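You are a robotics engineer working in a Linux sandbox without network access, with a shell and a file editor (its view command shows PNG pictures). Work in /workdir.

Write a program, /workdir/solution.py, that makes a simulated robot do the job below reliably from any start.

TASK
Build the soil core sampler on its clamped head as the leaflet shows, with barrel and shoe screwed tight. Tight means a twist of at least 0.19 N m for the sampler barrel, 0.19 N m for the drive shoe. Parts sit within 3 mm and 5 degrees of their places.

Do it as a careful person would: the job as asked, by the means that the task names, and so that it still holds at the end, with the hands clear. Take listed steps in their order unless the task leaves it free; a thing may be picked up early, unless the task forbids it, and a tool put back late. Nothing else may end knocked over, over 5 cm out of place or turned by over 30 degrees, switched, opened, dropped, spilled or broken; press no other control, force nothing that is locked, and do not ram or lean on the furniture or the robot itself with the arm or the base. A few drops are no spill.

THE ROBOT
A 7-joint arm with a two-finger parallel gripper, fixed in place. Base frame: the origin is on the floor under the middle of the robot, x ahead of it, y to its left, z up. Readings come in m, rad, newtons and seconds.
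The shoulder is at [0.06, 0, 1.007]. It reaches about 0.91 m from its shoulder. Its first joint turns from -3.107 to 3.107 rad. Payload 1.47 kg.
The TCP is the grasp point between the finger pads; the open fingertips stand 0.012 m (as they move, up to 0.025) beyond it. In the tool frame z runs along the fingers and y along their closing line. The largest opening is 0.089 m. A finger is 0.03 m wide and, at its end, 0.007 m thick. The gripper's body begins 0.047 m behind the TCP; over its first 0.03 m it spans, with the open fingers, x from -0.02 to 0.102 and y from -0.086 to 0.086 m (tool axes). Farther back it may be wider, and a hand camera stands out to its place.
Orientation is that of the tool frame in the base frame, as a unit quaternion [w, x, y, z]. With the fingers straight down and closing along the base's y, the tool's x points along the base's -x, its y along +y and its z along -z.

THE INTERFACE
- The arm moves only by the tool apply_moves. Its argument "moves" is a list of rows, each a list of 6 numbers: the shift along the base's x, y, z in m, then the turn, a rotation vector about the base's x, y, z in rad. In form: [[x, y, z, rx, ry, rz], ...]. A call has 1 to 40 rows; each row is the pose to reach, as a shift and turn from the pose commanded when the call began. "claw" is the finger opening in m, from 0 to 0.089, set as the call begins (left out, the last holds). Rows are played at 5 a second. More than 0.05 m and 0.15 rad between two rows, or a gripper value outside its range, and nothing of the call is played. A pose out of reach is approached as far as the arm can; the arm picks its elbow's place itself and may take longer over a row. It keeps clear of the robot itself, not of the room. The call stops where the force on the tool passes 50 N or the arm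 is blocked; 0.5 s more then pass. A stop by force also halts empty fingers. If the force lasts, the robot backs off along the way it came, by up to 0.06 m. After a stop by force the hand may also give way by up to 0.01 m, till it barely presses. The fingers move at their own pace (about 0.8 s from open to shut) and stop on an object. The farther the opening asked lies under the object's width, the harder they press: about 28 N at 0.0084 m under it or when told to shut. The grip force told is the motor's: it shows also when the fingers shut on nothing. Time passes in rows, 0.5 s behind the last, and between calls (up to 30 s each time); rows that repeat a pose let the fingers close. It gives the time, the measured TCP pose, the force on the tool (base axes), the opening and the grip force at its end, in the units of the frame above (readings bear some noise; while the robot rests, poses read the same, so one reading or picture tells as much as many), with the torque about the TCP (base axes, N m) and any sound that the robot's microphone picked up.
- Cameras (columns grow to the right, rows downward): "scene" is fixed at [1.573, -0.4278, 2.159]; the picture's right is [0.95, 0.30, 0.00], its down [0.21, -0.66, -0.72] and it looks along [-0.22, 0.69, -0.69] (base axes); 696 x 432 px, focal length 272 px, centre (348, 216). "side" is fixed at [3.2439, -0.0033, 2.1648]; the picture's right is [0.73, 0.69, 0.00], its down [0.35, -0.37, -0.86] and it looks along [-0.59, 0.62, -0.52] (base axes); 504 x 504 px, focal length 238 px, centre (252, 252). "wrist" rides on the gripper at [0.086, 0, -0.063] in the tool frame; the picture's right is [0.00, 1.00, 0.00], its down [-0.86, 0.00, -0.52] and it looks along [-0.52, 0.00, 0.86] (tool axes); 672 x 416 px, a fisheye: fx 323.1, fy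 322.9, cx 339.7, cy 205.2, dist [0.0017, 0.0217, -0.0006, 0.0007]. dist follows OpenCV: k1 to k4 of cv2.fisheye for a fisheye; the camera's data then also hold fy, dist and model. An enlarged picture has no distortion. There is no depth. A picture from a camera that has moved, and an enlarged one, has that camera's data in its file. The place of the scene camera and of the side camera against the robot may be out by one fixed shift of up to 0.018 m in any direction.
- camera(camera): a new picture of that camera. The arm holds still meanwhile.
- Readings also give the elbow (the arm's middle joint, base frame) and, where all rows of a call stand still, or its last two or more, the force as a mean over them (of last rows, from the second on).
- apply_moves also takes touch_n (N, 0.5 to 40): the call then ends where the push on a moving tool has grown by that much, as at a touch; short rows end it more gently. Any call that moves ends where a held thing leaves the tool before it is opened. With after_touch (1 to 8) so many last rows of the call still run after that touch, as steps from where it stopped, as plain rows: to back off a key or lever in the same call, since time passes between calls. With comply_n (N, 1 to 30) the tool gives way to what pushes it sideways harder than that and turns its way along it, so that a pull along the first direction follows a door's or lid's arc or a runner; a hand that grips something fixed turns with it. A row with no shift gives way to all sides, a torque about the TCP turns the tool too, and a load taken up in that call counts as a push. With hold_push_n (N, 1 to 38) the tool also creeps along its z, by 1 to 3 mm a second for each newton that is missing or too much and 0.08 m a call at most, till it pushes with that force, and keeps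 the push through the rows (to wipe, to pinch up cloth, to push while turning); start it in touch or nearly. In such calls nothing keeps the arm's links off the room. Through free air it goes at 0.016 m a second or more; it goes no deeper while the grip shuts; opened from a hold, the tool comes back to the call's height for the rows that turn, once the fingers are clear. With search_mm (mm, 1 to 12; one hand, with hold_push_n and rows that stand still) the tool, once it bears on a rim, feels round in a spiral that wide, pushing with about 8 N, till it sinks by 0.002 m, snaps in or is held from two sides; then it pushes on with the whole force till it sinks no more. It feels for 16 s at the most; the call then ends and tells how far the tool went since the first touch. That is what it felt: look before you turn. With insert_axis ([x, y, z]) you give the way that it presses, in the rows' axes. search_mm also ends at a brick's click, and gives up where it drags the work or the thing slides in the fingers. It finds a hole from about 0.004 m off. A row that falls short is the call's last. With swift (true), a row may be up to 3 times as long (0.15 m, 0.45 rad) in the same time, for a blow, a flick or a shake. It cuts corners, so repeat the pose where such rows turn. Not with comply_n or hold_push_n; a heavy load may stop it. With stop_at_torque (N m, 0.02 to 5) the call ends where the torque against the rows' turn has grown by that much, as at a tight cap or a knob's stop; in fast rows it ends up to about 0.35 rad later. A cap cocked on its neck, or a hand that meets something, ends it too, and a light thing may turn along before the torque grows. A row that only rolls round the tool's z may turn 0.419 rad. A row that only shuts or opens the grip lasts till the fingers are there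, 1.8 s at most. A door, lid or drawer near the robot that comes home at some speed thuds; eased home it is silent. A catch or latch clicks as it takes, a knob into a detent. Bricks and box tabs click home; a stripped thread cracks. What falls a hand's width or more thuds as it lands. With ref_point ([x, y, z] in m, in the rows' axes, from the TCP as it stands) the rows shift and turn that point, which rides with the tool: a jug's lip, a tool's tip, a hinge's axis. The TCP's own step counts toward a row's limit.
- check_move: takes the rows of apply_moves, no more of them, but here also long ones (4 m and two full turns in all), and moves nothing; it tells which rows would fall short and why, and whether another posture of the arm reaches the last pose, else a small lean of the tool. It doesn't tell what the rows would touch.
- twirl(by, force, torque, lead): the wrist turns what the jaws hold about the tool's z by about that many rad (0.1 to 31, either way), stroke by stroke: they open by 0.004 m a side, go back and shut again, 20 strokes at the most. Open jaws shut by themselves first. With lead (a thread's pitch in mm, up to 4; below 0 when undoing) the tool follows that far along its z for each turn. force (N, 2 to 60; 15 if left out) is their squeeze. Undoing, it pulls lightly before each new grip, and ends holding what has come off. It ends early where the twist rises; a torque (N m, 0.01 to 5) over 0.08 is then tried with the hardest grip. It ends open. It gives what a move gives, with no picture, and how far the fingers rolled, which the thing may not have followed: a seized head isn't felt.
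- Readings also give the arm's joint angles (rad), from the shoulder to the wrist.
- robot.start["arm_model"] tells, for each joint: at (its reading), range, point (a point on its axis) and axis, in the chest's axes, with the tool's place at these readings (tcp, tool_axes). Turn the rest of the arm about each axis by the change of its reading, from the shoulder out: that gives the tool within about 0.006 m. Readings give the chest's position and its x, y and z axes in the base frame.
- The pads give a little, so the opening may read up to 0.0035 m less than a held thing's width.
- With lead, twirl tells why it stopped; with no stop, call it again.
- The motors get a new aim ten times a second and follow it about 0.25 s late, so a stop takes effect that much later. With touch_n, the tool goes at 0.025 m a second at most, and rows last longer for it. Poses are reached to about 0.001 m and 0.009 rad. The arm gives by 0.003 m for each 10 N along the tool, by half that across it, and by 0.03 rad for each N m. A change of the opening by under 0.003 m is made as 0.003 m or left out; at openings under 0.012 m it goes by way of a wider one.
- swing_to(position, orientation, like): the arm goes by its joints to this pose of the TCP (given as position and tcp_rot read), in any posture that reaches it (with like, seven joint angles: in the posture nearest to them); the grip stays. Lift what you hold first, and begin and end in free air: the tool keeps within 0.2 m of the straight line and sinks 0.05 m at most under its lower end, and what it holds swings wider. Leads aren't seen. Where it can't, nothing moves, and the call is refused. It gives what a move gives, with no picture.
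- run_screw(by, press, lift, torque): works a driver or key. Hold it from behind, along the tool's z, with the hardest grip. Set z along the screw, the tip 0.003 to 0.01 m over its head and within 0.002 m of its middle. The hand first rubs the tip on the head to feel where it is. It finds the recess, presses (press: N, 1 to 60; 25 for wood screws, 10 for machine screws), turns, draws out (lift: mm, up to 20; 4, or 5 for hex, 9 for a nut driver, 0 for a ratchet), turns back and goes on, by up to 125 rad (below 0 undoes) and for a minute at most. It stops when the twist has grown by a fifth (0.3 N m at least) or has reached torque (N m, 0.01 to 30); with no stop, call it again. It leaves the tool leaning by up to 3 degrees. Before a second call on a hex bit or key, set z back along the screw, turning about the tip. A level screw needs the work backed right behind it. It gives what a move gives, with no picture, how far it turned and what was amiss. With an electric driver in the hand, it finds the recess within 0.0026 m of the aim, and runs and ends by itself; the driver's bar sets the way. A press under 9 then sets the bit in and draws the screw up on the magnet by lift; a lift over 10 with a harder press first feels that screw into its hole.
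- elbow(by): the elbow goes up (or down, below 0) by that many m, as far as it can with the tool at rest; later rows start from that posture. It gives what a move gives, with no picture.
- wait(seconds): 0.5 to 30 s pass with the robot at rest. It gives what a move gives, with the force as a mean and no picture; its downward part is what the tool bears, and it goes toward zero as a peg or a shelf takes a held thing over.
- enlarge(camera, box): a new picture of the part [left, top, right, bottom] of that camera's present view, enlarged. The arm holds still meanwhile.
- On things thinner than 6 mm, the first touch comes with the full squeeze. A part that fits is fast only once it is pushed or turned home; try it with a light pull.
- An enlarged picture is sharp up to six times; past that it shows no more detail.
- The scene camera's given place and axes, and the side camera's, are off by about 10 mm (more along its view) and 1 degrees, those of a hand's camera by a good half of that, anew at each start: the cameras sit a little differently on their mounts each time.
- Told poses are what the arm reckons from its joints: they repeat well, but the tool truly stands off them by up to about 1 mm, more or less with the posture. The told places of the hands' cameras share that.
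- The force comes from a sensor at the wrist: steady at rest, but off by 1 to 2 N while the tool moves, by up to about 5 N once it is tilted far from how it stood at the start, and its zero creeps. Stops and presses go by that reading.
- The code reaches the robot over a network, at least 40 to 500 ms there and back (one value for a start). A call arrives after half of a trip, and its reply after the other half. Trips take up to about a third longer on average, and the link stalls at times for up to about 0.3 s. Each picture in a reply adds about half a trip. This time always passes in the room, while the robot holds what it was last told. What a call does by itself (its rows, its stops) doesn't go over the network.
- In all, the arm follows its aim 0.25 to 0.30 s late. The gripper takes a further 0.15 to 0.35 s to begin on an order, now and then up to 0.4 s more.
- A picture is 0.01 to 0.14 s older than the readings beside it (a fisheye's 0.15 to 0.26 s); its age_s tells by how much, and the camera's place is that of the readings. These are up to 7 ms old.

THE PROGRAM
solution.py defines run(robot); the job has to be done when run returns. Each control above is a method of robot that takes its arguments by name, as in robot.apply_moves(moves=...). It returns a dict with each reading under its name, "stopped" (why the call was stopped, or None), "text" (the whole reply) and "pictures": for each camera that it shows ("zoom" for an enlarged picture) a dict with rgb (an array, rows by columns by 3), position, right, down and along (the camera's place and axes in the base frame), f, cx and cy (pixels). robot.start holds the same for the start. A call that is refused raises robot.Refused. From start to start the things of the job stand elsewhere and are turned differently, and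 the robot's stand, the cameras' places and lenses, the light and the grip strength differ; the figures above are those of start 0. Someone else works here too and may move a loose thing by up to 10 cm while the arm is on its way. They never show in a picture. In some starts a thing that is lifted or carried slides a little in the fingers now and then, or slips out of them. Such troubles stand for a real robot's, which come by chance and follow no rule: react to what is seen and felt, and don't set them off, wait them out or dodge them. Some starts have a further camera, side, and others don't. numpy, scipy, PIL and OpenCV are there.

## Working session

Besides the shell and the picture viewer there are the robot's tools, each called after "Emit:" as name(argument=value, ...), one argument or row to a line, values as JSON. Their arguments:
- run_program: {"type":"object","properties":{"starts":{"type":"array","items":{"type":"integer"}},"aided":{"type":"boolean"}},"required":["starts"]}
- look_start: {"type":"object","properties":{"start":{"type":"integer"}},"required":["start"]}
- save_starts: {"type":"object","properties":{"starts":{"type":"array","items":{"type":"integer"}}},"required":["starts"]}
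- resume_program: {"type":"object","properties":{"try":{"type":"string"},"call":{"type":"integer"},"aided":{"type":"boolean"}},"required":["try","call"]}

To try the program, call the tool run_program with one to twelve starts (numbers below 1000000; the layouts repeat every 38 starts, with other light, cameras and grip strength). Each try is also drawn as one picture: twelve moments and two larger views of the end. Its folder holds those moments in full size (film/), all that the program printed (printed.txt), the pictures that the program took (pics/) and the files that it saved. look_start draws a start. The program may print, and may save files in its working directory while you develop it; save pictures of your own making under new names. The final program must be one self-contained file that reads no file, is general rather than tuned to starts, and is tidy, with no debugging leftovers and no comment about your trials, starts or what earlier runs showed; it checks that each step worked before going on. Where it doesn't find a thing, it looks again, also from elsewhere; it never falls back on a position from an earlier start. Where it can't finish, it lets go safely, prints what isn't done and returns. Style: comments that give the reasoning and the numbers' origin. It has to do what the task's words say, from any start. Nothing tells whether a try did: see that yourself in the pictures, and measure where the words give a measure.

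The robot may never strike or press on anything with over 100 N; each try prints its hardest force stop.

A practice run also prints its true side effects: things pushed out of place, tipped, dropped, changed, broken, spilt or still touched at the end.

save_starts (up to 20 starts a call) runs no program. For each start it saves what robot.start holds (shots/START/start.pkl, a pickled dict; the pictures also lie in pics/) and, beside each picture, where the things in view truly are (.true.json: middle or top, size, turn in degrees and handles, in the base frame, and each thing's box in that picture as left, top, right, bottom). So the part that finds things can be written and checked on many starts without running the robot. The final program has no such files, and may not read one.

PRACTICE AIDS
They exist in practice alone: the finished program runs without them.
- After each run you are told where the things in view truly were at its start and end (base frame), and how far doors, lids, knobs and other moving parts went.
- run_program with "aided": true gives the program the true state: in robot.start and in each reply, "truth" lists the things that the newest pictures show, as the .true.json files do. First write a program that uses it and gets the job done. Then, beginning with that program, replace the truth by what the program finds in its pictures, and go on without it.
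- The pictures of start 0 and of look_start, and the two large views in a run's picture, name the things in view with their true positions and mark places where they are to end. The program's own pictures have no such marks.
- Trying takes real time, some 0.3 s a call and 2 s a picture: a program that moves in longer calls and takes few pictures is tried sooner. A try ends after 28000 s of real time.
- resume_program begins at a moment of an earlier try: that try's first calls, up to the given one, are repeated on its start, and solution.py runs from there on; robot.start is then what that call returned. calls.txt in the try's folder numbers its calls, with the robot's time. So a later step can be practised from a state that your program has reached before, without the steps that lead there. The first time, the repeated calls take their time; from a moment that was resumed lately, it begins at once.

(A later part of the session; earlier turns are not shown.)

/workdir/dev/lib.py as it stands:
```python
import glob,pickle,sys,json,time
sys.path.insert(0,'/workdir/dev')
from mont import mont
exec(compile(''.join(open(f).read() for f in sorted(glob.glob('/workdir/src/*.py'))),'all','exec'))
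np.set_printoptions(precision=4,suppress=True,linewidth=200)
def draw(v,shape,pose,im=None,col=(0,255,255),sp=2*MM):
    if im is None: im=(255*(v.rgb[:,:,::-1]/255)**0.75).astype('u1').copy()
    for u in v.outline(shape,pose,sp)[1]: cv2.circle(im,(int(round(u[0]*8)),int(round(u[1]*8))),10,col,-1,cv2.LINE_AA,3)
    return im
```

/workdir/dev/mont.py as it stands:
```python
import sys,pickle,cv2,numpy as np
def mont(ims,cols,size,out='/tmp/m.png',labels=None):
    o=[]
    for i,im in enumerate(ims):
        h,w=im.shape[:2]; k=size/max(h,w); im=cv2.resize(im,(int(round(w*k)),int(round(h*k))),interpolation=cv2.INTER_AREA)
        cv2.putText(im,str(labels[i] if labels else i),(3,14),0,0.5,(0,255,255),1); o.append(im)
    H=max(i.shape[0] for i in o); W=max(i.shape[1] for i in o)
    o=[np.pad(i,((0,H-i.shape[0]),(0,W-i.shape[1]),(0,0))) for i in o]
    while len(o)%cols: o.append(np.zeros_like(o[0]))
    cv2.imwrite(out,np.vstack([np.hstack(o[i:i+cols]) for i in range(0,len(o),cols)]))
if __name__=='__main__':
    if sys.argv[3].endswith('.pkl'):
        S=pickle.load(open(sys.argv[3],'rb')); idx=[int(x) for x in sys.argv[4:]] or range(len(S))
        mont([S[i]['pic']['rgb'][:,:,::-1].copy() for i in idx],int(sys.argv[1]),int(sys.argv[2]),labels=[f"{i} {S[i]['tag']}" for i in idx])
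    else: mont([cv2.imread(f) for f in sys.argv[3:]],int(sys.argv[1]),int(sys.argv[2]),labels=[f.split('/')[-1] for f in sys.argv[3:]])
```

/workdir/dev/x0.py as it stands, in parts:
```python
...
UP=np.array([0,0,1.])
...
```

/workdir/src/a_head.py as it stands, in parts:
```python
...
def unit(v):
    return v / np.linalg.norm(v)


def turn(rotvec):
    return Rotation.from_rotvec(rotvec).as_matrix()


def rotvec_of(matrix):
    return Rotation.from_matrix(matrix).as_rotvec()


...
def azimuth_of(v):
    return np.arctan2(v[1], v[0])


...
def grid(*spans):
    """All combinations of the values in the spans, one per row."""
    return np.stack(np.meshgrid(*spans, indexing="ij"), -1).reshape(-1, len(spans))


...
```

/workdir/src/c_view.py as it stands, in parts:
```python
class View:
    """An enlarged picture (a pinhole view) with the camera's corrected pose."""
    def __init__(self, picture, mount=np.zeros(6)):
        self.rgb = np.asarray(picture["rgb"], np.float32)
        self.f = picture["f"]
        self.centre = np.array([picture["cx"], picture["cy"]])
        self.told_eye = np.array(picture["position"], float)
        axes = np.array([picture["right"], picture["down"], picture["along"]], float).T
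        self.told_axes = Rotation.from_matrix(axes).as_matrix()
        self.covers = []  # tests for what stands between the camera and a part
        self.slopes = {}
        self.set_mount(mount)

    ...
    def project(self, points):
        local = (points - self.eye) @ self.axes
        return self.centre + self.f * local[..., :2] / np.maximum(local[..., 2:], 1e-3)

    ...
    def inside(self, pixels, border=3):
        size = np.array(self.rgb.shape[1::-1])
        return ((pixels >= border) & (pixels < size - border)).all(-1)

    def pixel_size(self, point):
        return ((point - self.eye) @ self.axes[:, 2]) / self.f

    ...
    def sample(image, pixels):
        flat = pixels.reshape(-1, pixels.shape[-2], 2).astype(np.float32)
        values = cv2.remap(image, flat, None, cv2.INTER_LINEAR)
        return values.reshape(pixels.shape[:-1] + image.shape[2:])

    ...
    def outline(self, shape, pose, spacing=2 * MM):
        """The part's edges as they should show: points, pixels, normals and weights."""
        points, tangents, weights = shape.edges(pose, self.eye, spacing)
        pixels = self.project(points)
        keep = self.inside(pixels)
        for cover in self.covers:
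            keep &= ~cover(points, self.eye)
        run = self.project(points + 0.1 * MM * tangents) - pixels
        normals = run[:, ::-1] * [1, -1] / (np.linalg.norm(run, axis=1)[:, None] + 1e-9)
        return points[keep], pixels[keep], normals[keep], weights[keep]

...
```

View /tmp/m.png

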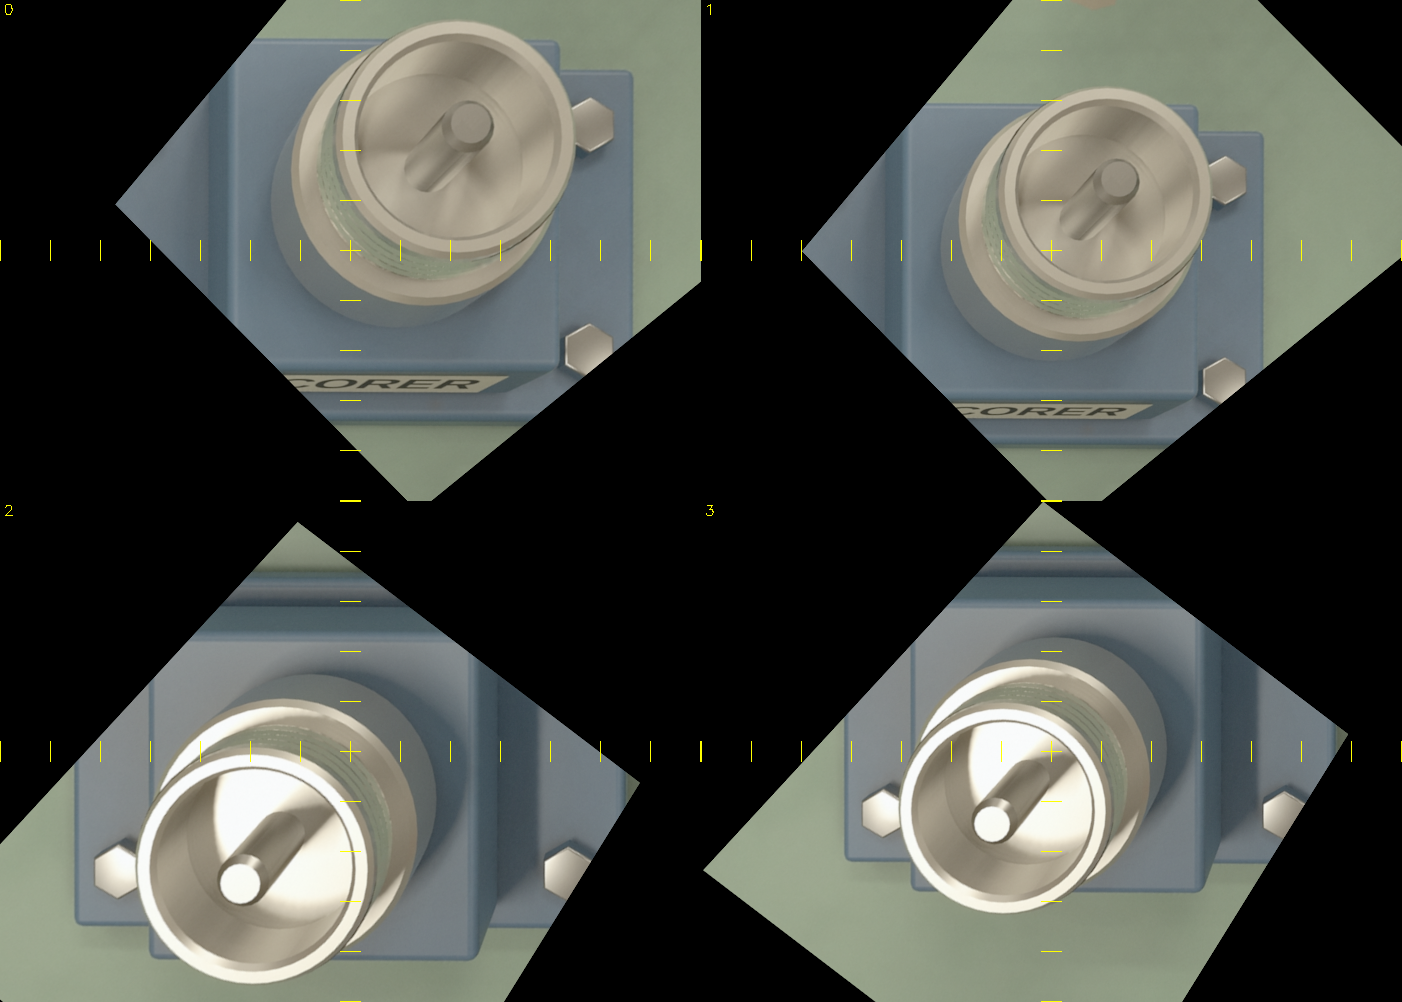

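```bash
cd /workdir
cat > src/e_hand.py <<'E'
def fingertip(opening):
    """How far the fingertips stand beyond the TCP. Each finger swings on a 55 mm link."""
    return np.sqrt(0.055 ** 2 - (opening / 2 - 0.009) ** 2) - 0.0293


def hand_boxes(opening):
    """The hand in the tool frame, as pairs of opposite corners. The first six are the fingers."""
    y, z = opening / 2 / MM, fingertip(opening) / MM
    finger = np.array([[(-15, y, z - 14), (15, y + 7, z)],
                       [(-15, y, z - 45), (15, y + 14, z - 14)],
                       [(-15, y, -47), (15, y + 28, z - 45)]])
    body = [[(-12, -y - 42, -90), (12, y + 42, -47)],  # knuckles
            [(-20, -50, -77), (20, 50, -47)],  # palm
            [(-38, -50, -150), (38, 50, -77)],  # motor housing
            [(-55, -18, -120), (-38, 18, -75)],  # connector
            [(38, -15, -100), (108, 15, -50)]]  # camera and its bracket
    return np.concatenate([finger, finger * [1, -1, 1], body]) * MM


def hand_points(opening):
    """Points all over the hand, with the margin each is to keep for the model's error."""
    points, margins = [], []
    for i, (low, high) in enumerate(hand_boxes(opening)):
        step, margin = (9 * MM, 0.0) if i < 6 else (20 * MM, 3 * MM)
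        counts = np.ceil(np.abs(high - low) / step).astype(int) + 1
        box = grid(*map(np.linspace, low, high, counts))
        box = box[((box == low) | (box == high)).any(1)]
        points.append(box)
        margins.append(np.full(len(box), margin))
    return np.concatenate(points), np.concatenate(margins)


def tool_axes(yaw, pitch=0.0):
    """Fingers down with the camera looking toward the yaw, then swung that way by the pitch."""
    return turn(yaw * UP) @ turn([0.0, -pitch, 0.0]) @ np.diag([-1.0, 1.0, -1.0])


class Chain:
    """The arm's kinematics, for many postures at a time."""

    EASY = np.array([0.0, 0.0, 0.0, 1.8, 0.0, 1.2, 0.0])  # elbow up, wrist in mid-range
    LINK_RADIUS = 0.055

    def __init__(self, start):
        model, chest = start["arm_model"], np.array(start["chest axes"])
        self.zero = np.array(model["at"])
        self.low, self.high = np.array(model["range"]).T + [[0.08], [-0.08]]
        self.points = start["chest position"] + np.array(model["point"]) @ chest
        self.axes = np.array([unit(axis) for axis in np.array(model["axis"]) @ chest])
        self.p = start["chest position"] + np.array(model["tcp"]) @ chest
        self.R = Rotation.from_matrix((np.array(model["tool_axes"]) @ chest).T).as_matrix()
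        self.shoulder = self.points[0]

    def forward(self, q):
        """The tool's place and axes, and a point and the axis of each joint."""
        R, shift = np.tile(np.eye(3), (len(q), 1, 1)), np.zeros((len(q), 3))
        points, axes = np.zeros((2, len(q), 7, 3))
        for j in range(7):
            points[:, j], axes[:, j] = R @ self.points[j] + shift, R @ self.axes[j]
            R = turn(axes[:, j] * (q[:, j:j + 1] - self.zero[j])) @ R
            shift = points[:, j] - R @ self.points[j]
        return R @ self.p + shift, R @ self.R, points, axes

    def links(self, q):
        """Points along the forearm and the wrist."""
        p, R, joints, _ = self.forward(q)
        corners = [joints[:, 3], joints[:, 5], p - 0.25 * R[..., 2], p - 0.17 * R[..., 2]]
        return np.concatenate([np.linspace(a, b, n, axis=1) for a, b, n in zip(corners, corners[1:], (7, 3, 3))], 1)

    def solve(self, p, R, near=None):
        """Postures for the poses, and which of them are reached.

        They lie close to the postures in near. Without those the spare freedom
        goes to keep the elbow up, where it is clear of everything.
        """
        if near is None:
            q = np.tile(self.EASY, (len(p), 1))
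            q[:, 0] = azimuth_of((p - 0.2 * R[..., 2] - self.shoulder).T)
            # The last joint starts where it has least left to turn.
            _, held, _, axes = self.forward(q)
            q[:, 6] = (rotvec_of(R @ held.transpose(0, 2, 1)) * axes[:, 6]).sum(1)
            pull = np.array([0.0, 0.0, 0.3, 0.0, 0.03, 0.0, 0.0])
        else:
            q, pull = near.copy(), np.zeros(7)
        for i in range(40):
            at, held, points, axes = self.forward(q)
            # A radian counts as 0.3 m, the length of the hand.
            miss = np.c_[p - at, 0.3 * rotvec_of(R @ held.transpose(0, 2, 1))]
            slope = np.concatenate([np.cross(axes, at[:, None] - points), 0.3 * axes], 2)
            step = -q * pull * (i < 30)
            miss -= np.einsum("nj,njk->nk", step, slope)
            weights = np.linalg.solve(slope.transpose(0, 2, 1) @ slope + 1e-4 * np.eye(6), miss[..., None])
            step += (slope @ weights)[..., 0]
            q += step * 0.4 / np.maximum(np.abs(step).max(1, keepdims=True), 0.4)
            q[:, :6] = np.clip(q[:, :6], self.low[:6], self.high[:6])
        q[:, 6] = (q[:, 6] + np.pi) % (2 * np.pi) - np.pi
        return q, (np.linalg.norm(miss, axis=1) < 0.5 * MM) & (np.abs(q[:, 6]) < self.high[6])


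E
cat > /tmp/t1.py <<'E'
exec(open('/workdir/dev/lib.py').read())
s=pickle.load(open('shots/15/start.pkl','rb')); c=Chain(s)
print(len(hand_points(0.04)[0]))
S=pickle.load(open('runs/005_start8/shots.pkl','rb'))
q=np.array([x['q'] for x in S]); p,R,_,_=c.forward(q); print(np.abs(p-np.array([x['p'] for x in S])).max(0))
for P in ([0.48,0.26,0.83],[0.4,0.2,0.83],[0.62,0.22,0.83],[0.75,0.33,0.76],[0.3,0.3,0.76]):
  az=azimuth_of(np.array(P)-c.shoulder); print(P)
  for pitch in (0,0.5,1.05,-0.5,-1.05,-1.57):
    ys=np.radians(np.arange(0,360,30)); R=np.array([tool_axes(az+y,pitch) for y in ys]); t=time.time()
    q,ok=c.solve(np.tile(P,(len(R),1)),R)
    print('  ',pitch,''.join('+' if o else '.' for o in ok),'j3',np.abs(q[ok,2]).max(initial=0).round(2),'j5',np.abs(q[ok,4]).max(initial=0).round(2),'j4',q[ok,3].min(initial=9).round(2),'j6',q[ok,5].min(initial=9).round(2),round(time.time()-t,2))
E
python3 /tmp/t1.py
```

```text
682
[0.0008 0.0008 0.0009]
[0.48, 0.26, 0.83]
   0 .+++++++++++ j3 0.0 j5 0.0 j4 2.13 j6 0.75 0.01
   0.5 .+++++++++++ j3 0.03 j5 1.06 j4 1.52 j6 0.27 0.01
   1.05 .+++++.+++++ j3 0.04 j5 2.15 j4 0.63 j6 0.74 0.01
   -0.5 .+++++++++++ j3 0.03 j5 1.06 j4 1.6 j6 -0.07 0.01
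   -1.05 .+++++++++++ j3 0.04 j5 2.15 j4 0.63 j6 -1.13 0.01
   -1.57 ..+++...+++. j3 0.07 j5 1.55 j4 0.85 j6 1.54 0.01
[0.4, 0.2, 0.83]
   0 .+++++++++++ j3 0.0 j5 0.0 j4 2.5 j6 0.66 0.01
   0.5 .+++++++++++ j3 0.03 j5 1.21 j4 2.01 j6 0.24 0.01
   1.05 .+++++++++++ j3 0.02 j5 2.11 j4 1.39 j6 0.81 0.01
   -0.5 .+++++++++++ j3 0.03 j5 1.21 j4 2.06 j6 -0.14 0.01
   -1.05 .+++++++++++ j3 0.02 j5 2.11 j4 1.53 j6 -1.41 0.01
   -1.57 .++++...++++ j3 0.04 j5 1.42 j4 0.98 j6 1.58 0.01
[0.62, 0.22, 0.83]
   0 .+++++++++++ j3 0.0 j5 0.0 j4 1.63 j6 0.92 0.01
   0.5 .+++++.+++++ j3 0.07 j5 0.76 j4 0.68 j6 0.33 0.01
   1.05 .+++.....+++ j3 0.06 j5 2.09 j4 1.36 j6 0.65 0.01
   -0.5 .+++++++++++ j3 0.07 j5 0.76 j4 0.68 j6 0.08 0.01
   -1.05 ...+++++++.. j3 0.06 j5 2.09 j4 1.36 j6 -0.88 0.01
   -1.57 ...+++.+++.. j3 0.1 j5 2.3 j4 1.07 j6 1.34 0.01
[0.75, 0.33, 0.76]
   0 ............ j3 0.0 j5 0.0 j4 9.0 j6 9.0 0.01
   0.5 .++.......++ j3 0.07 j5 0.49 j4 0.72 j6 0.52 0.01
   1.05 .++.......++ j3 0.11 j5 1.83 j4 0.9 j6 0.48 0.01
   -0.5 ....+++++... j3 0.07 j5 0.49 j4 0.72 j6 0.32 0.01
   -1.05 ....+++++... j3 0.13 j5 1.82 j4 0.9 j6 -0.57 0.01
   -1.57 ....+++++... j3 0.16 j5 2.26 j4 0.51 j6 -1.1 0.01
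[0.3, 0.3, 0.76]
   0 .+++++++++++ j3 0.0 j5 0.0 j4 2.56 j6 0.42 0.01
   0.5 .+++++++++++ j3 0.02 j5 1.86 j4 2.08 j6 0.24 0.01
   1.05 .+++++++++++ j3 0.03 j5 2.22 j4 1.44 j6 0.97 0.01
   -0.5 .+++++++++++ j3 0.02 j5 1.86 j4 2.13 j6 -0.48 0.01
   -1.05 .++++...++++ j3 0.03 j5 1.48 j4 1.57 j6 1.05 0.01
   -1.57 .+++.+.+.+++ j3 0.05 j5 1.95 j4 0.91 j6 1.67 0.01
```

```bash
cd /workdir; python3 - <<'E'
import re
s=open('src/c_view.py').read()
s=s.replace("""        self.covers = []  # tests for what stands between the camera and a part
""","""        self.hidden = np.zeros(self.rgb.shape[:2], np.uint8)  # what nearer things cover
""")
s=s.replace("""    def pixel_size(self, point):""","""    def hide(self, points):
        \"\"\"Leave out what the convex body with these corners covers.\"\"\"
        points = points[(points - self.eye) @ self.axes[:, 2] > 0.01]
        if len(points) > 2:
            corners = np.round(np.clip(self.project(points), -2e4, 2e4)).astype(np.int32)
            cv2.fillConvexPoly(self.hidden, cv2.convexHull(corners), 1)

    def shows(self, points):
        pixels = self.project(points)
        return self.inside(pixels) & (self.sample(self.hidden, pixels) == 0)

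    def pixel_size(self, point):""")
s=s.replace("""        keep = self.inside(pixels)
        for cover in self.covers:
            keep &= ~cover(points, self.eye)
""","""        keep = self.shows(points)
""")
open('src/c_view.py','w').write(s)
E
cat > src/f_arm.py <<'E'
class Setback(Exception):
    """A step didn't work out. The job takes a fresh look and tries again."""


class Arm:
    """The robot's controls, with moves given as poses in the base frame."""

    def __init__(self, robot):
        self.robot = robot
        self.chain = Chain(robot.start)
        self.mount = np.zeros(6)  # the hand camera's error on its mount
        self.read(robot.start)
        self.lens = robot.start["pictures"]["wrist"]
        self.eye = self.R.T @ (self.lens["position"] - self.p)
        self.eye_axes = self.R.T @ View(self.lens).axes

    def read(self, reply):
        self.p = np.array(reply["position"])
        self.R = Rotation.from_quat(np.roll(reply["tcp_rot"], -1)).as_matrix()
        self.q = np.array(reply["joint angles"])
        self.width = reply["width"]
        self.force, self.torque = np.array(reply["contact_force"]), np.array(reply["ft_torque"])
        self.stopped = reply["stopped"]
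        return reply

    def call(self, control, **arguments):
        try:
            return getattr(self.robot, control)(**arguments)
        except self.robot.Refused as why:
            raise Setback(f"{control} was refused: {why}") from why

    def rows(self, rows, **options):
        return self.read(self.call("apply_moves", moves=np.array(rows, float).tolist(), **options))

    def shift(self, shift, rotvec=(0.0, 0.0, 0.0), step=0.02, **options):
        """Move straight by the shift and turn, at one step or 0.1 rad a row."""
        count = np.ceil(max(np.linalg.norm(shift) / step, np.linalg.norm(rotvec) / 0.1))
        shares = np.linspace(0, 1, int(np.clip(count, 1, 40)) + 1)[1:, None]
        return self.rows(shares * np.r_[shift, rotvec], **options)

    def go(self, p, R, **options):
        return self.shift(p - self.p, rotvec_of(R @ self.R.T), **options)

    def settle(self, p, R):
        """Take out the millimetre or so by which a move ends short."""
        for _ in range(3):
            if np.linalg.norm(p - self.p) > 0.25 * MM or np.linalg.norm(rotvec_of(R @ self.R.T)) > 0.004:
                self.go(p, R)

    def claw(self, opening):
        return self.rows(np.zeros((2, 6)), claw=float(opening))

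    def swing(self, q):
        """Go to this posture by the joints."""
        p, R, _, _ = self.chain.forward(q[None])
        quaternion = np.roll(Rotation.from_matrix(R[0]).as_quat(), 1)
        return self.read(self.call("swing_to", position=p[0].tolist(), orientation=quaternion.tolist(),
                                   like=q.tolist()))

    def picture(self, box):
        view = View(self.call("enlarge", camera="wrist", box=box)["pictures"]["zoom"], self.mount)
        # The picture tells the pose at rest, which the reading after a move isn't quite.
        self.R = view.told_axes @ self.eye_axes.T
        self.p = view.told_eye - self.R @ self.eye
        for low, high in hand_boxes(self.width)[:6]:
            view.hide(self.p + grid(*zip(low, high)) @ self.R.T)
        return view

    def wide_view(self):
        """The largest square that the hand camera has."""
        height, width = self.lens["rgb"].shape[:2]
        return self.picture([(width - height) // 2, 0, (width + height) // 2, height])

    def close_view(self, point, radius):
        """An enlarged picture of the ball round the point."""
        size = np.array(self.lens["rgb"].shape[1::-1])
        sight = self.eye_axes.T @ (self.R.T @ (point - self.p) - self.eye) - self.mount[:3]
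        aside = np.linalg.norm(sight[:2]) + 1e-9
        # In a fisheye the distance from the centre goes with the angle.
        middle = [self.lens["cx"], self.lens["cy"]] + self.lens["f"] * np.arctan2(aside, sight[2]) * sight[:2] / aside
        half = int(np.clip(self.lens["f"] * radius / np.linalg.norm(sight), 45, size[1] // 2))
        middle = np.clip(np.round(middle), half, size - half).astype(int)
        return self.picture(np.r_[middle - half, middle + half].tolist())


E
cat > dev/build.sh <<'E'
#!/bin/bash
# build.sh [extra.py ...] : solution.py = src + extras (dev only)
cd /workdir; cat src/*.py "$@" > solution.py; python3 -m pyflakes solution.py 2>/dev/null | head; python3 -m py_compile solution.py
E
chmod +x dev/build.sh
cat > /tmp/x.py <<'E'
def run(robot):
    np.set_printoptions(precision=4,suppress=True,linewidth=200)
    a=Arm(robot); c=a.chain
    a.shift(UP*0.1)
    def sw(P,y,pitch,near=None):
        P=np.array(P); az=azimuth_of(P-c.shoulder); R=tool_axes(az+y,pitch)
        q,ok=c.solve(P[None],R[None],near); t=a.call('wait',seconds=0.5)['time_s']
        try: r=a.swing(q[0])
        except Setback as e: print(e); return
        print(ok,'dt',round(r['time_s']-t,1),'dq',(a.q-q[0]).round(3),'dp',((a.p-P)*1e3).round(1),'dR',rotvec_of(R@a.R.T).round(3),r['stopped'])
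        p0=a.p.copy(); a.wide_view() if y==np.pi else None; print('    rest',((a.p-p0)*1e3).round(2),'q',q[0].round(2))
        return r
    r=sw([0.5,0.25,1.14],np.pi,-0.54); print(r['text'])
    sw([0.5,0.25,1.10],np.pi,-0.54)
    sw([0.5,0.25,0.95],np.pi,0)
    sw([0.5,0.25,0.90],2.0,0)
    sw([0.5,0.25,0.90],0.5,0)
    sw([0.5,0.25,0.90],-0.5,0)
    sw([0.5,0.25,0.92],np.pi,-1.05)
    sw([0.5,0.25,0.92],np.pi,-1.57)
    sw([0.5,0.25,0.92],2.4,-1.57)
    sw([0.5,0.25,0.92],1.57,-1.57)
    sw([0.5,0.25,0.92],1.0,-1.3)
    sw([0.5,0.25,0.95],1.0,0)
    sw([0.5,0.25,0.95],1.0,1.0)
    sw([0.4,0.2,0.95],0.5,1.0)
    sw([0.4,0.2,0.95],np.pi,0)
    sw([0.4,0.2,0.95],2.6,1.0)
    sw([0.4,0.2,0.95],np.pi,0)
    sw([0.4,0.2,0.92],np.pi,-1.57)
    sw([0.4,0.2,0.92],2.6,-1.57)
E
dev/build.sh /tmp/x.py
```

```text
(no output)
```

Emit:
run_program(
  starts=[71],
  aided=true,
)

```text
start 71: the program ran to its end; ended at 76 s after 46 calls; force stops 0; side effects: none; picture: runs/014_start71/film.png
truly, at the start (base frame, m): ejector piston middle [0.681, 0.287, 0.752], turned -110.0 degrees; core liner middle [0.51, 0.404, 0.78], turned -68.0 degrees; core catcher middle [0.595, 0.419, 0.748], turned -81.0 degrees; sampler barrel middle [0.801, 0.167, 0.763], turned -81.0 degrees; drive shoe middle [0.577, 0.332, 0.759], turned -167.0 degrees
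truly, at the end (base frame, m): ejector piston middle [0.681, 0.287, 0.752], turned -110.0 degrees; core liner middle [0.51, 0.404, 0.78], turned -68.0 degrees; core catcher middle [0.595, 0.419, 0.748], turned -81.0 degrees; sampler barrel middle [0.801, 0.167, 0.763], turned -81.0 degrees; drive shoe middle [0.577, 0.332, 0.759], turned -167.0 degrees
 0.   0.94 2.64]
[ True] dt 6.8 dq [-0.032  0.001  0.033 -0.001 -0.009 -0.001  0.006] dp [ 0.1  0.  -0.1] dR [0.    0.    0.001] None
    rest [0. 0. 0.] q [ 0.52  0.19  0.    2.01  0.    0.94 -2.64]
[ True] dt 3.8 dq [-0.073  0.     0.079  0.003  0.014 -0.004 -0.014] dp [-0.5 -0.2  0. ] dR [-0.004 -0.001  0.003] None
    rest [-1.84 -0.57 -0.91] q [ 0.52  0.14 -0.    2.75 -0.   -0.8   0.  ]
[False] dt 1.9 dq [-0.839  0.306  0.867  0.017 -0.12   0.044 -0.745] dp [  4.3   2.4 -36.6] dR [ 0.074 -0.127 -0.002] None
    rest [-1.39 -0.33 -1.15] q [ 0.52  0.71  0.    2.58 -0.   -1.58 -0.  ]
[ True] dt 5.5 dq [-0.038 -0.004  0.038  0.002 -0.004  0.004 -0.002] dp [-0.3 -0.2 -0.1] dR [-0.005 -0.003  0.001] None
    rest [0. 0. 0.] q [ 0.98  0.28 -0.01  2.45 -1.92  1.42  2.76]
[ True] dt 1.8 dq [ 0.007  0.002 -0.009 -0.     0.004 -0.004 -0.002] dp [-0.2  0.2 -0.5] dR [ 0.001  0.    -0.002] None
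    rest [0. 0. 0.] q [ 1.05  0.75 -0.05  1.68 -1.16  1.87  2.48]
[ True] dt 1.7 dq [ 0.021  0.004 -0.044 -0.004  0.027 -0.01  -0.017] dp [ 0.5  0.3 -0.2] dR [-0.001 -0.002  0.001] None
    rest [0. 0. 0.] q [ 0.89  1.03 -0.05  0.98 -0.77  2.18  2.39]
[ True] dt 2.2 dq [ 0.007  0.001 -0.005 -0.003 -0.003  0.001  0.   ] dp [ 0.2 -0.4  0.3] dR [ 0.004  0.001 -0.001] None
    rest [0. 0. 0.] q [0.52 0.14 0.   1.93 0.   1.08 2.14]
[ True] dt 2.4 dq [ 0.061  0.    -0.063 -0.001  0.     0.    -0.   ] dp [ 0.3 -0.3 -0.1] dR [0.003 0.002 0.002] None
    rest [0. 0. 0.] q [0.18 0.06 0.   2.26 1.26 1.03 0.98]
[ True] dt 1.7 dq [-0.015 -0.001  0.017  0.001  0.001  0.002  0.004] dp [-0.2 -0.5  0.2] dR [0.003 0.001 0.002] None
    rest [0. 0. 0.] q [ 0.42 -0.55 -0.04  2.85  1.65  0.52  1.08]
[ True] dt 2.7 dq [-0.015  0.001  0.014 -0.     0.005 -0.002 -0.009] dp [0.2 0.  0.1] dR [-0.002  0.001 -0.004] None
    rest [-1.71 -0.15  0.2 ] q [ 0.53 -0.23 -0.    2.34  0.    1.04 -0.  ]
[ True] dt 2.0 dq [ 0.004 -0.001 -0.006 -0.001  0.001  0.001 -0.002] dp [ 0.1 -0.1  0. ] dR [ 0.     0.001 -0.   ] None
    rest [0. 0. 0.] q [0.32 0.55 0.01 1.5  0.32 2.05 0.34]
[ True] dt 2.1 dq [ 0.006  0.002 -0.005 -0.001 -0.002  0.001 -0.003] dp [-0.2 -0.3 -0.3] dR [ 0.001 -0.002 -0.004] None
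    rest [-1.76 -0.24  0.53] q [ 0.53 -0.23 -0.    2.34  0.    1.04 -0.  ]
swing_to was refused: it found no way there; nothing moved
[ True] dt 4.2 dq [-0.148 -0.002  0.148  0.001  0.    -0.01   0.003] dp [-0.2 -0.3 -0.2] dR [ 0.     0.001 -0.004] None
    rest [0. 0. 0.] q [ 1.08 -0.05  0.02  2.91 -2.01  1.45  2.89]
```

```bash
cd /workdir; head -20 runs/014_start71/printed.txt | cut -c1-200; cat > /tmp/t2.py <<'E'
exec(open('/workdir/dev/lib.py').read())
def mt(pic,p,R):
    v=View(pic); return (R.T@(v.told_eye-p)*1e3).round(2), (R.T@v.told_axes)[:,2].round(4),(R.T@v.told_axes)[:,0].round(4)
for i in (0,1,2,3,8,33):
    s=pickle.load(open(f'shots/{i}/start.pkl','rb')); R=Rotation.from_quat(np.roll(s['tcp_rot'],-1)).as_matrix()
    print(i,mt(s['pictures']['wrist'],np.array(s['position']),R))
for f in ('runs/013_start38','runs/013_start71','runs/005_start8'):
    S=pickle.load(open(f+'/shots.pkl','rb'))
    for x in S[:7]: print(f,x['tag'],mt(x['pic'],x['p'],x['R']))
print({k:v for k,v in s['pictures']['wrist'].items() if k!='rgb'})
E
python3 /tmp/t2.py
```

```text
[ True] dt 3.7 dq [-0.004  0.     0.003 -0.001  0.002  0.004 -0.003] dp [-0.3 -0.3 -0.5] dR [ 0.002 -0.003 -0.001] None
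    rest [-1.98 -0.52  0.15] q [ 0.52 -0.3  -0.    2.07  0.    0.84 -0.  ]
time_s: 6.5
position: [0.4997, 0.2497, 1.1395]
tcp_rot: [-0.068, 0.932, 0.247, 0.256]
contact_force: [-0.1, 0.2, 0.0]
ft_torque: [-0.04, 0.0, -0.01]
width: 0.0889
gripper_force: 0.1
joint angles: [0.513, -0.302, 0.003, 2.065, 0.002, 0.841, -0.003]
elbow: [0.028, -0.0181, 1.3019]
chest position: [0.0001, -0.0002, 1.007]
chest axes: [[1.0, 0.0, 0.0], [0.0, 1.0, 0.0], [0.0, 0.0, 1.0]]
[ True] dt 1.1 dq [-0.007  0.001  0.005 -0.004  0.003  0.007 -0.007] dp [ 0.  -0.3 -0.3] dR [ 0.004 -0.003 -0.002] None
    rest [-2.04 -0.41 -0.05] q [ 0.52 -0.3  -0.    2.18  0.    0.72 -0.  ]
[ True] dt 1.5 dq [-0.018  0.001  0.017 -0.    -0.002 -0.002 -0.002] dp [0.5 0.2 0.3] dR [-0.001  0.002 -0.003] None
    rest [-1.95 -0.4  -0.62] q [ 0.52  0.14 -0.    1.93  0.    1.08 -0.  ]
[ True] dt 2.2 dq [ 0.047  0.001 -0.051 -0.003  0.01   0.004 -0.006] dp [ 0.1 -0.5 -0.3] dR [ 0.004 -0.001  0.004] None
    rest [0. 0. 0.] q [ 0.52  0.19 -0.    2.01  0.    0.94  1.14]
[ True] dt 2.6 dq [ 0.073  0.001 -0.079 -0.002  0.021  0.003 -0.019] dp [ 0.1 -0.1 -0.1] dR [-0.001 -0.003 -0.002] None
0 (array([ 85.6 ,   0.43, -62.7 ]), array([-0.5158,  0.0015,  0.8567]), array([ 0.0011,  1.    , -0.0011]))
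1 (array([ 86.03,  -1.43, -62.63]), array([-0.516 ,  0.0007,  0.8566]), array([-0.0006,  1.    , -0.0012]))
2 (array([ 86.7,  -0.6, -62.8]), array([-0.5181,  0.0009,  0.8553]), array([ 0.0006,  1.    , -0.0007]))
3 (array([ 87.2,  -0.4, -62.7]), array([-0.5162, -0.0021,  0.8565]), array([-0.001 ,  1.    ,  0.0018]))
8 (array([ 86. ,  -0.9, -62.7]), array([-0.5181,  0.0015,  0.8553]), array([ 0.0012,  1.    , -0.001 ]))
33 (array([ 86.3,  -0.6, -62.7]), array([-0.5174, -0.0005,  0.8557]), array([0.0001, 1.    , 0.0006]))
runs/013_start38 z (array([ 85.54,   1.31, -63.11]), array([-0.5157, -0.001 ,  0.8568]), array([-0.0009,  1.    ,  0.0007]))
runs/013_start38 raw (array([ 85.57,   1.26, -63.33]), array([-0.5154, -0.0008,  0.857 ]), array([-0.0004,  1.    ,  0.0007]))
runs/013_start38 wide (array([ 85.55,   1.21, -63.46]), array([-0.5152, -0.0007,  0.857 ]), array([-0.0001,  1.    ,  0.0007]))
runs/013_start38 z (array([ 85.75,   0.63, -63.22]), array([-0.515 ,  0.0002,  0.8572]), array([-0.0006,  1.    , -0.0006]))
runs/013_start38 z (array([ 85.33,   0.85, -62.95]), array([-0.5153, -0.0012,  0.857 ]), array([-0.0007,  1.    ,  0.001 ]))
runs/013_start71 z (array([ 85.54,  -0.42, -63.48]), array([-0.5177,  0.0007,  0.8556]), array([-0.0016,  1.    , -0.0018]))
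runs/013_start71 raw (array([ 85.61,  -0.55, -63.67]), array([-0.5174,  0.0011,  0.8557]), array([-0.0008,  1.    , -0.0018]))
runs/013_start71 wide (array([ 85.73,  -0.6 , -63.6 ]), array([-0.5174,  0.0012,  0.8557]), array([-0.0006,  1.    , -0.0018]))
runs/013_start71 z (array([ 85.29,  -0.18, -63.23]), array([-0.5165,  0.0009,  0.8563]), array([-0.    ,  1.    , -0.0011]))
runs/013_start71 z (array([ 85.39,  -0.81, -62.99]), array([-0.5177,  0.0014,  0.8556]), array([-0.0009,  1.    , -0.0022]))
runs/005_start8 head (array([ 86.1,  -1.4, -62.7]), array([-0.5175,  0.0008,  0.8557]), array([ 0.0009,  1.    , -0.0004]))
runs/005_start8 head (array([ 85.32,  -0.2 , -62.73]), array([-0.5173,  0.002 ,  0.8558]), array([ 0.0009,  1.    , -0.0017]))
runs/005_start8 head (array([ 85.5 ,   0.73, -62.65]), array([-0.5168, -0.0004,  0.8561]), array([-0.0003,  1.    ,  0.0002]))
runs/005_start8 head (array([ 86.45,   1.01, -62.62]), array([-0.5161,  0.001 ,  0.8565]), array([ 0.0018,  1.    , -0.0001]))
runs/005_start8 head (array([ 87.17,   0.3 , -63.09]), array([-0.517, -0.002,  0.856]), array([-0.0001,  1.    ,  0.0023]))
runs/005_start8 head (array([ 87.13,  -0.47, -62.49]), array([-0.5162, -0.    ,  0.8565]), array([-0.0001,  1.    , -0.0001]))
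runs/005_start8 head (array([ 86.34,   1.18, -62.64]), array([-0.5166,  0.0017,  0.8562]), array([ 0.0007,  1.    , -0.0016]))
{'position': array([ 0.4395, -0.094 ,  1.0775]), 'right': array([-0.0001,  1.    , -0.0006]), 'down': array([0.8557, 0.0004, 0.5174]), 'along': array([ 0.5174, -0.0005, -0.8557]), 'f': 323.1, 'cx': 339.7, 'cy': 205.2, 'fy': 322.9, 'dist': array([ 0.0017,  0.0217, -0.0006,  0.0007]), 'model': 'fisheye', 'age_s': 0.196}
```

```bash
cd /workdir
python3 - <<'E'
s=open('src/f_arm.py').read()
s=s.replace('''        self.mount = np.zeros(6)  # the hand camera's error on its mount
        self.read(robot.start)
        self.lens = robot.start["pictures"]["wrist"]
        self.eye = self.R.T @ (self.lens["position"] - self.p)
        self.eye_axes = self.R.T @ View(self.lens).axes

    def read(self, reply):
        self.p = np.array(reply["position"])
''','''        self.lens = robot.start["pictures"]["wrist"]
        self.mount = np.zeros(6)  # the hand camera's error on its mount
        self.offset = np.zeros(3)  # from the TCP as read to the TCP as the camera's place has it
        self.read(robot.start)

    def read(self, reply):
        self.p = reply["position"] + self.offset
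''')
s=s.replace('''poses in the base frame."""
''','''poses in the base frame."""

    # The hand camera's nominal place and axes (right, down, along) in the tool frame.
    EYE = np.array([86.2, 0.0, -62.7]) * MM
    EYE_AXES = turn([0.0, -0.5433, 0.0]) @ turn(UP * np.pi / 2)
''')
s=s.replace('''        # The picture tells the pose at rest, which the reading after a move isn't quite.
        self.R = view.told_axes @ self.eye_axes.T
        self.p = view.told_eye - self.R @ self.eye
''','''        # The two accounts of the hand's place differ by a millimetre or so, changing
        # with the posture. Things are measured by the camera, so its account counts.
        self.R = view.told_axes @ self.EYE_AXES.T
        change = view.told_eye - self.R @ self.EYE - self.p
        self.p, self.offset = self.p + change, self.offset + change
''')
s=s.replace("self.eye_axes.T @ (self.R.T @ (point - self.p) - self.eye)","self.EYE_AXES.T @ (self.R.T @ (point - self.p) - self.EYE)")
open('src/f_arm.py','w').write(s)
E
cat > /tmp/t3.py <<'E'
exec(open('/workdir/dev/lib.py').read())
print(Arm.EYE_AXES.T)
F=sorted(glob.glob('runs/013_*/shots.pkl')); ims=[]
def tones(rgb):
    im=cv2.GaussianBlur(rgb,(0,0),1.0)+4
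    L=np.log(im); a=L[...,0]-L[...,1]; b=L[...,2]-L[...,1]
    g=(a<-0.04)&(b<-0.04)&(im[...,1]>45)
    ref=np.array([np.median(x[g]) for x in (a,b,L[...,1])])
    return np.dstack([a,b,L[...,1]])-ref,ref
for f in F:
    s=pickle.load(open(f,'rb'))[4]; v=View(s['pic']); T,ref=tones(v.rgb); a,b,l=T.transpose(2,0,1)
    im=np.zeros(a.shape+(3,),'u1')
    im[(l<-0.55)]=(80,80,80)
    im[(abs(a)<0.07)&(abs(b)<0.08)&(l>-0.8)]=(0,140,0)
    im[(a>0.07)&(a<0.3)&(b>-0.02)&(b<0.25)&(l>-0.45)]=(255,255,255)
    im[(b>0.2)&(a<0.1)]=(255,0,0)
    im[(a>0.55)&(b>-0.28)]=(0,0,255)
    im[(a>0.55)&(b<-0.28)]=(0,160,255)
    ims.append(im[:520])
mont(ims,4,480,labels=[f[9:16] for f in F])
E
python3 /tmp/t3.py
```

```text
[[ 0.     1.     0.   ]
 [-0.856  0.    -0.517]
 [-0.517  0.     0.856]]
```

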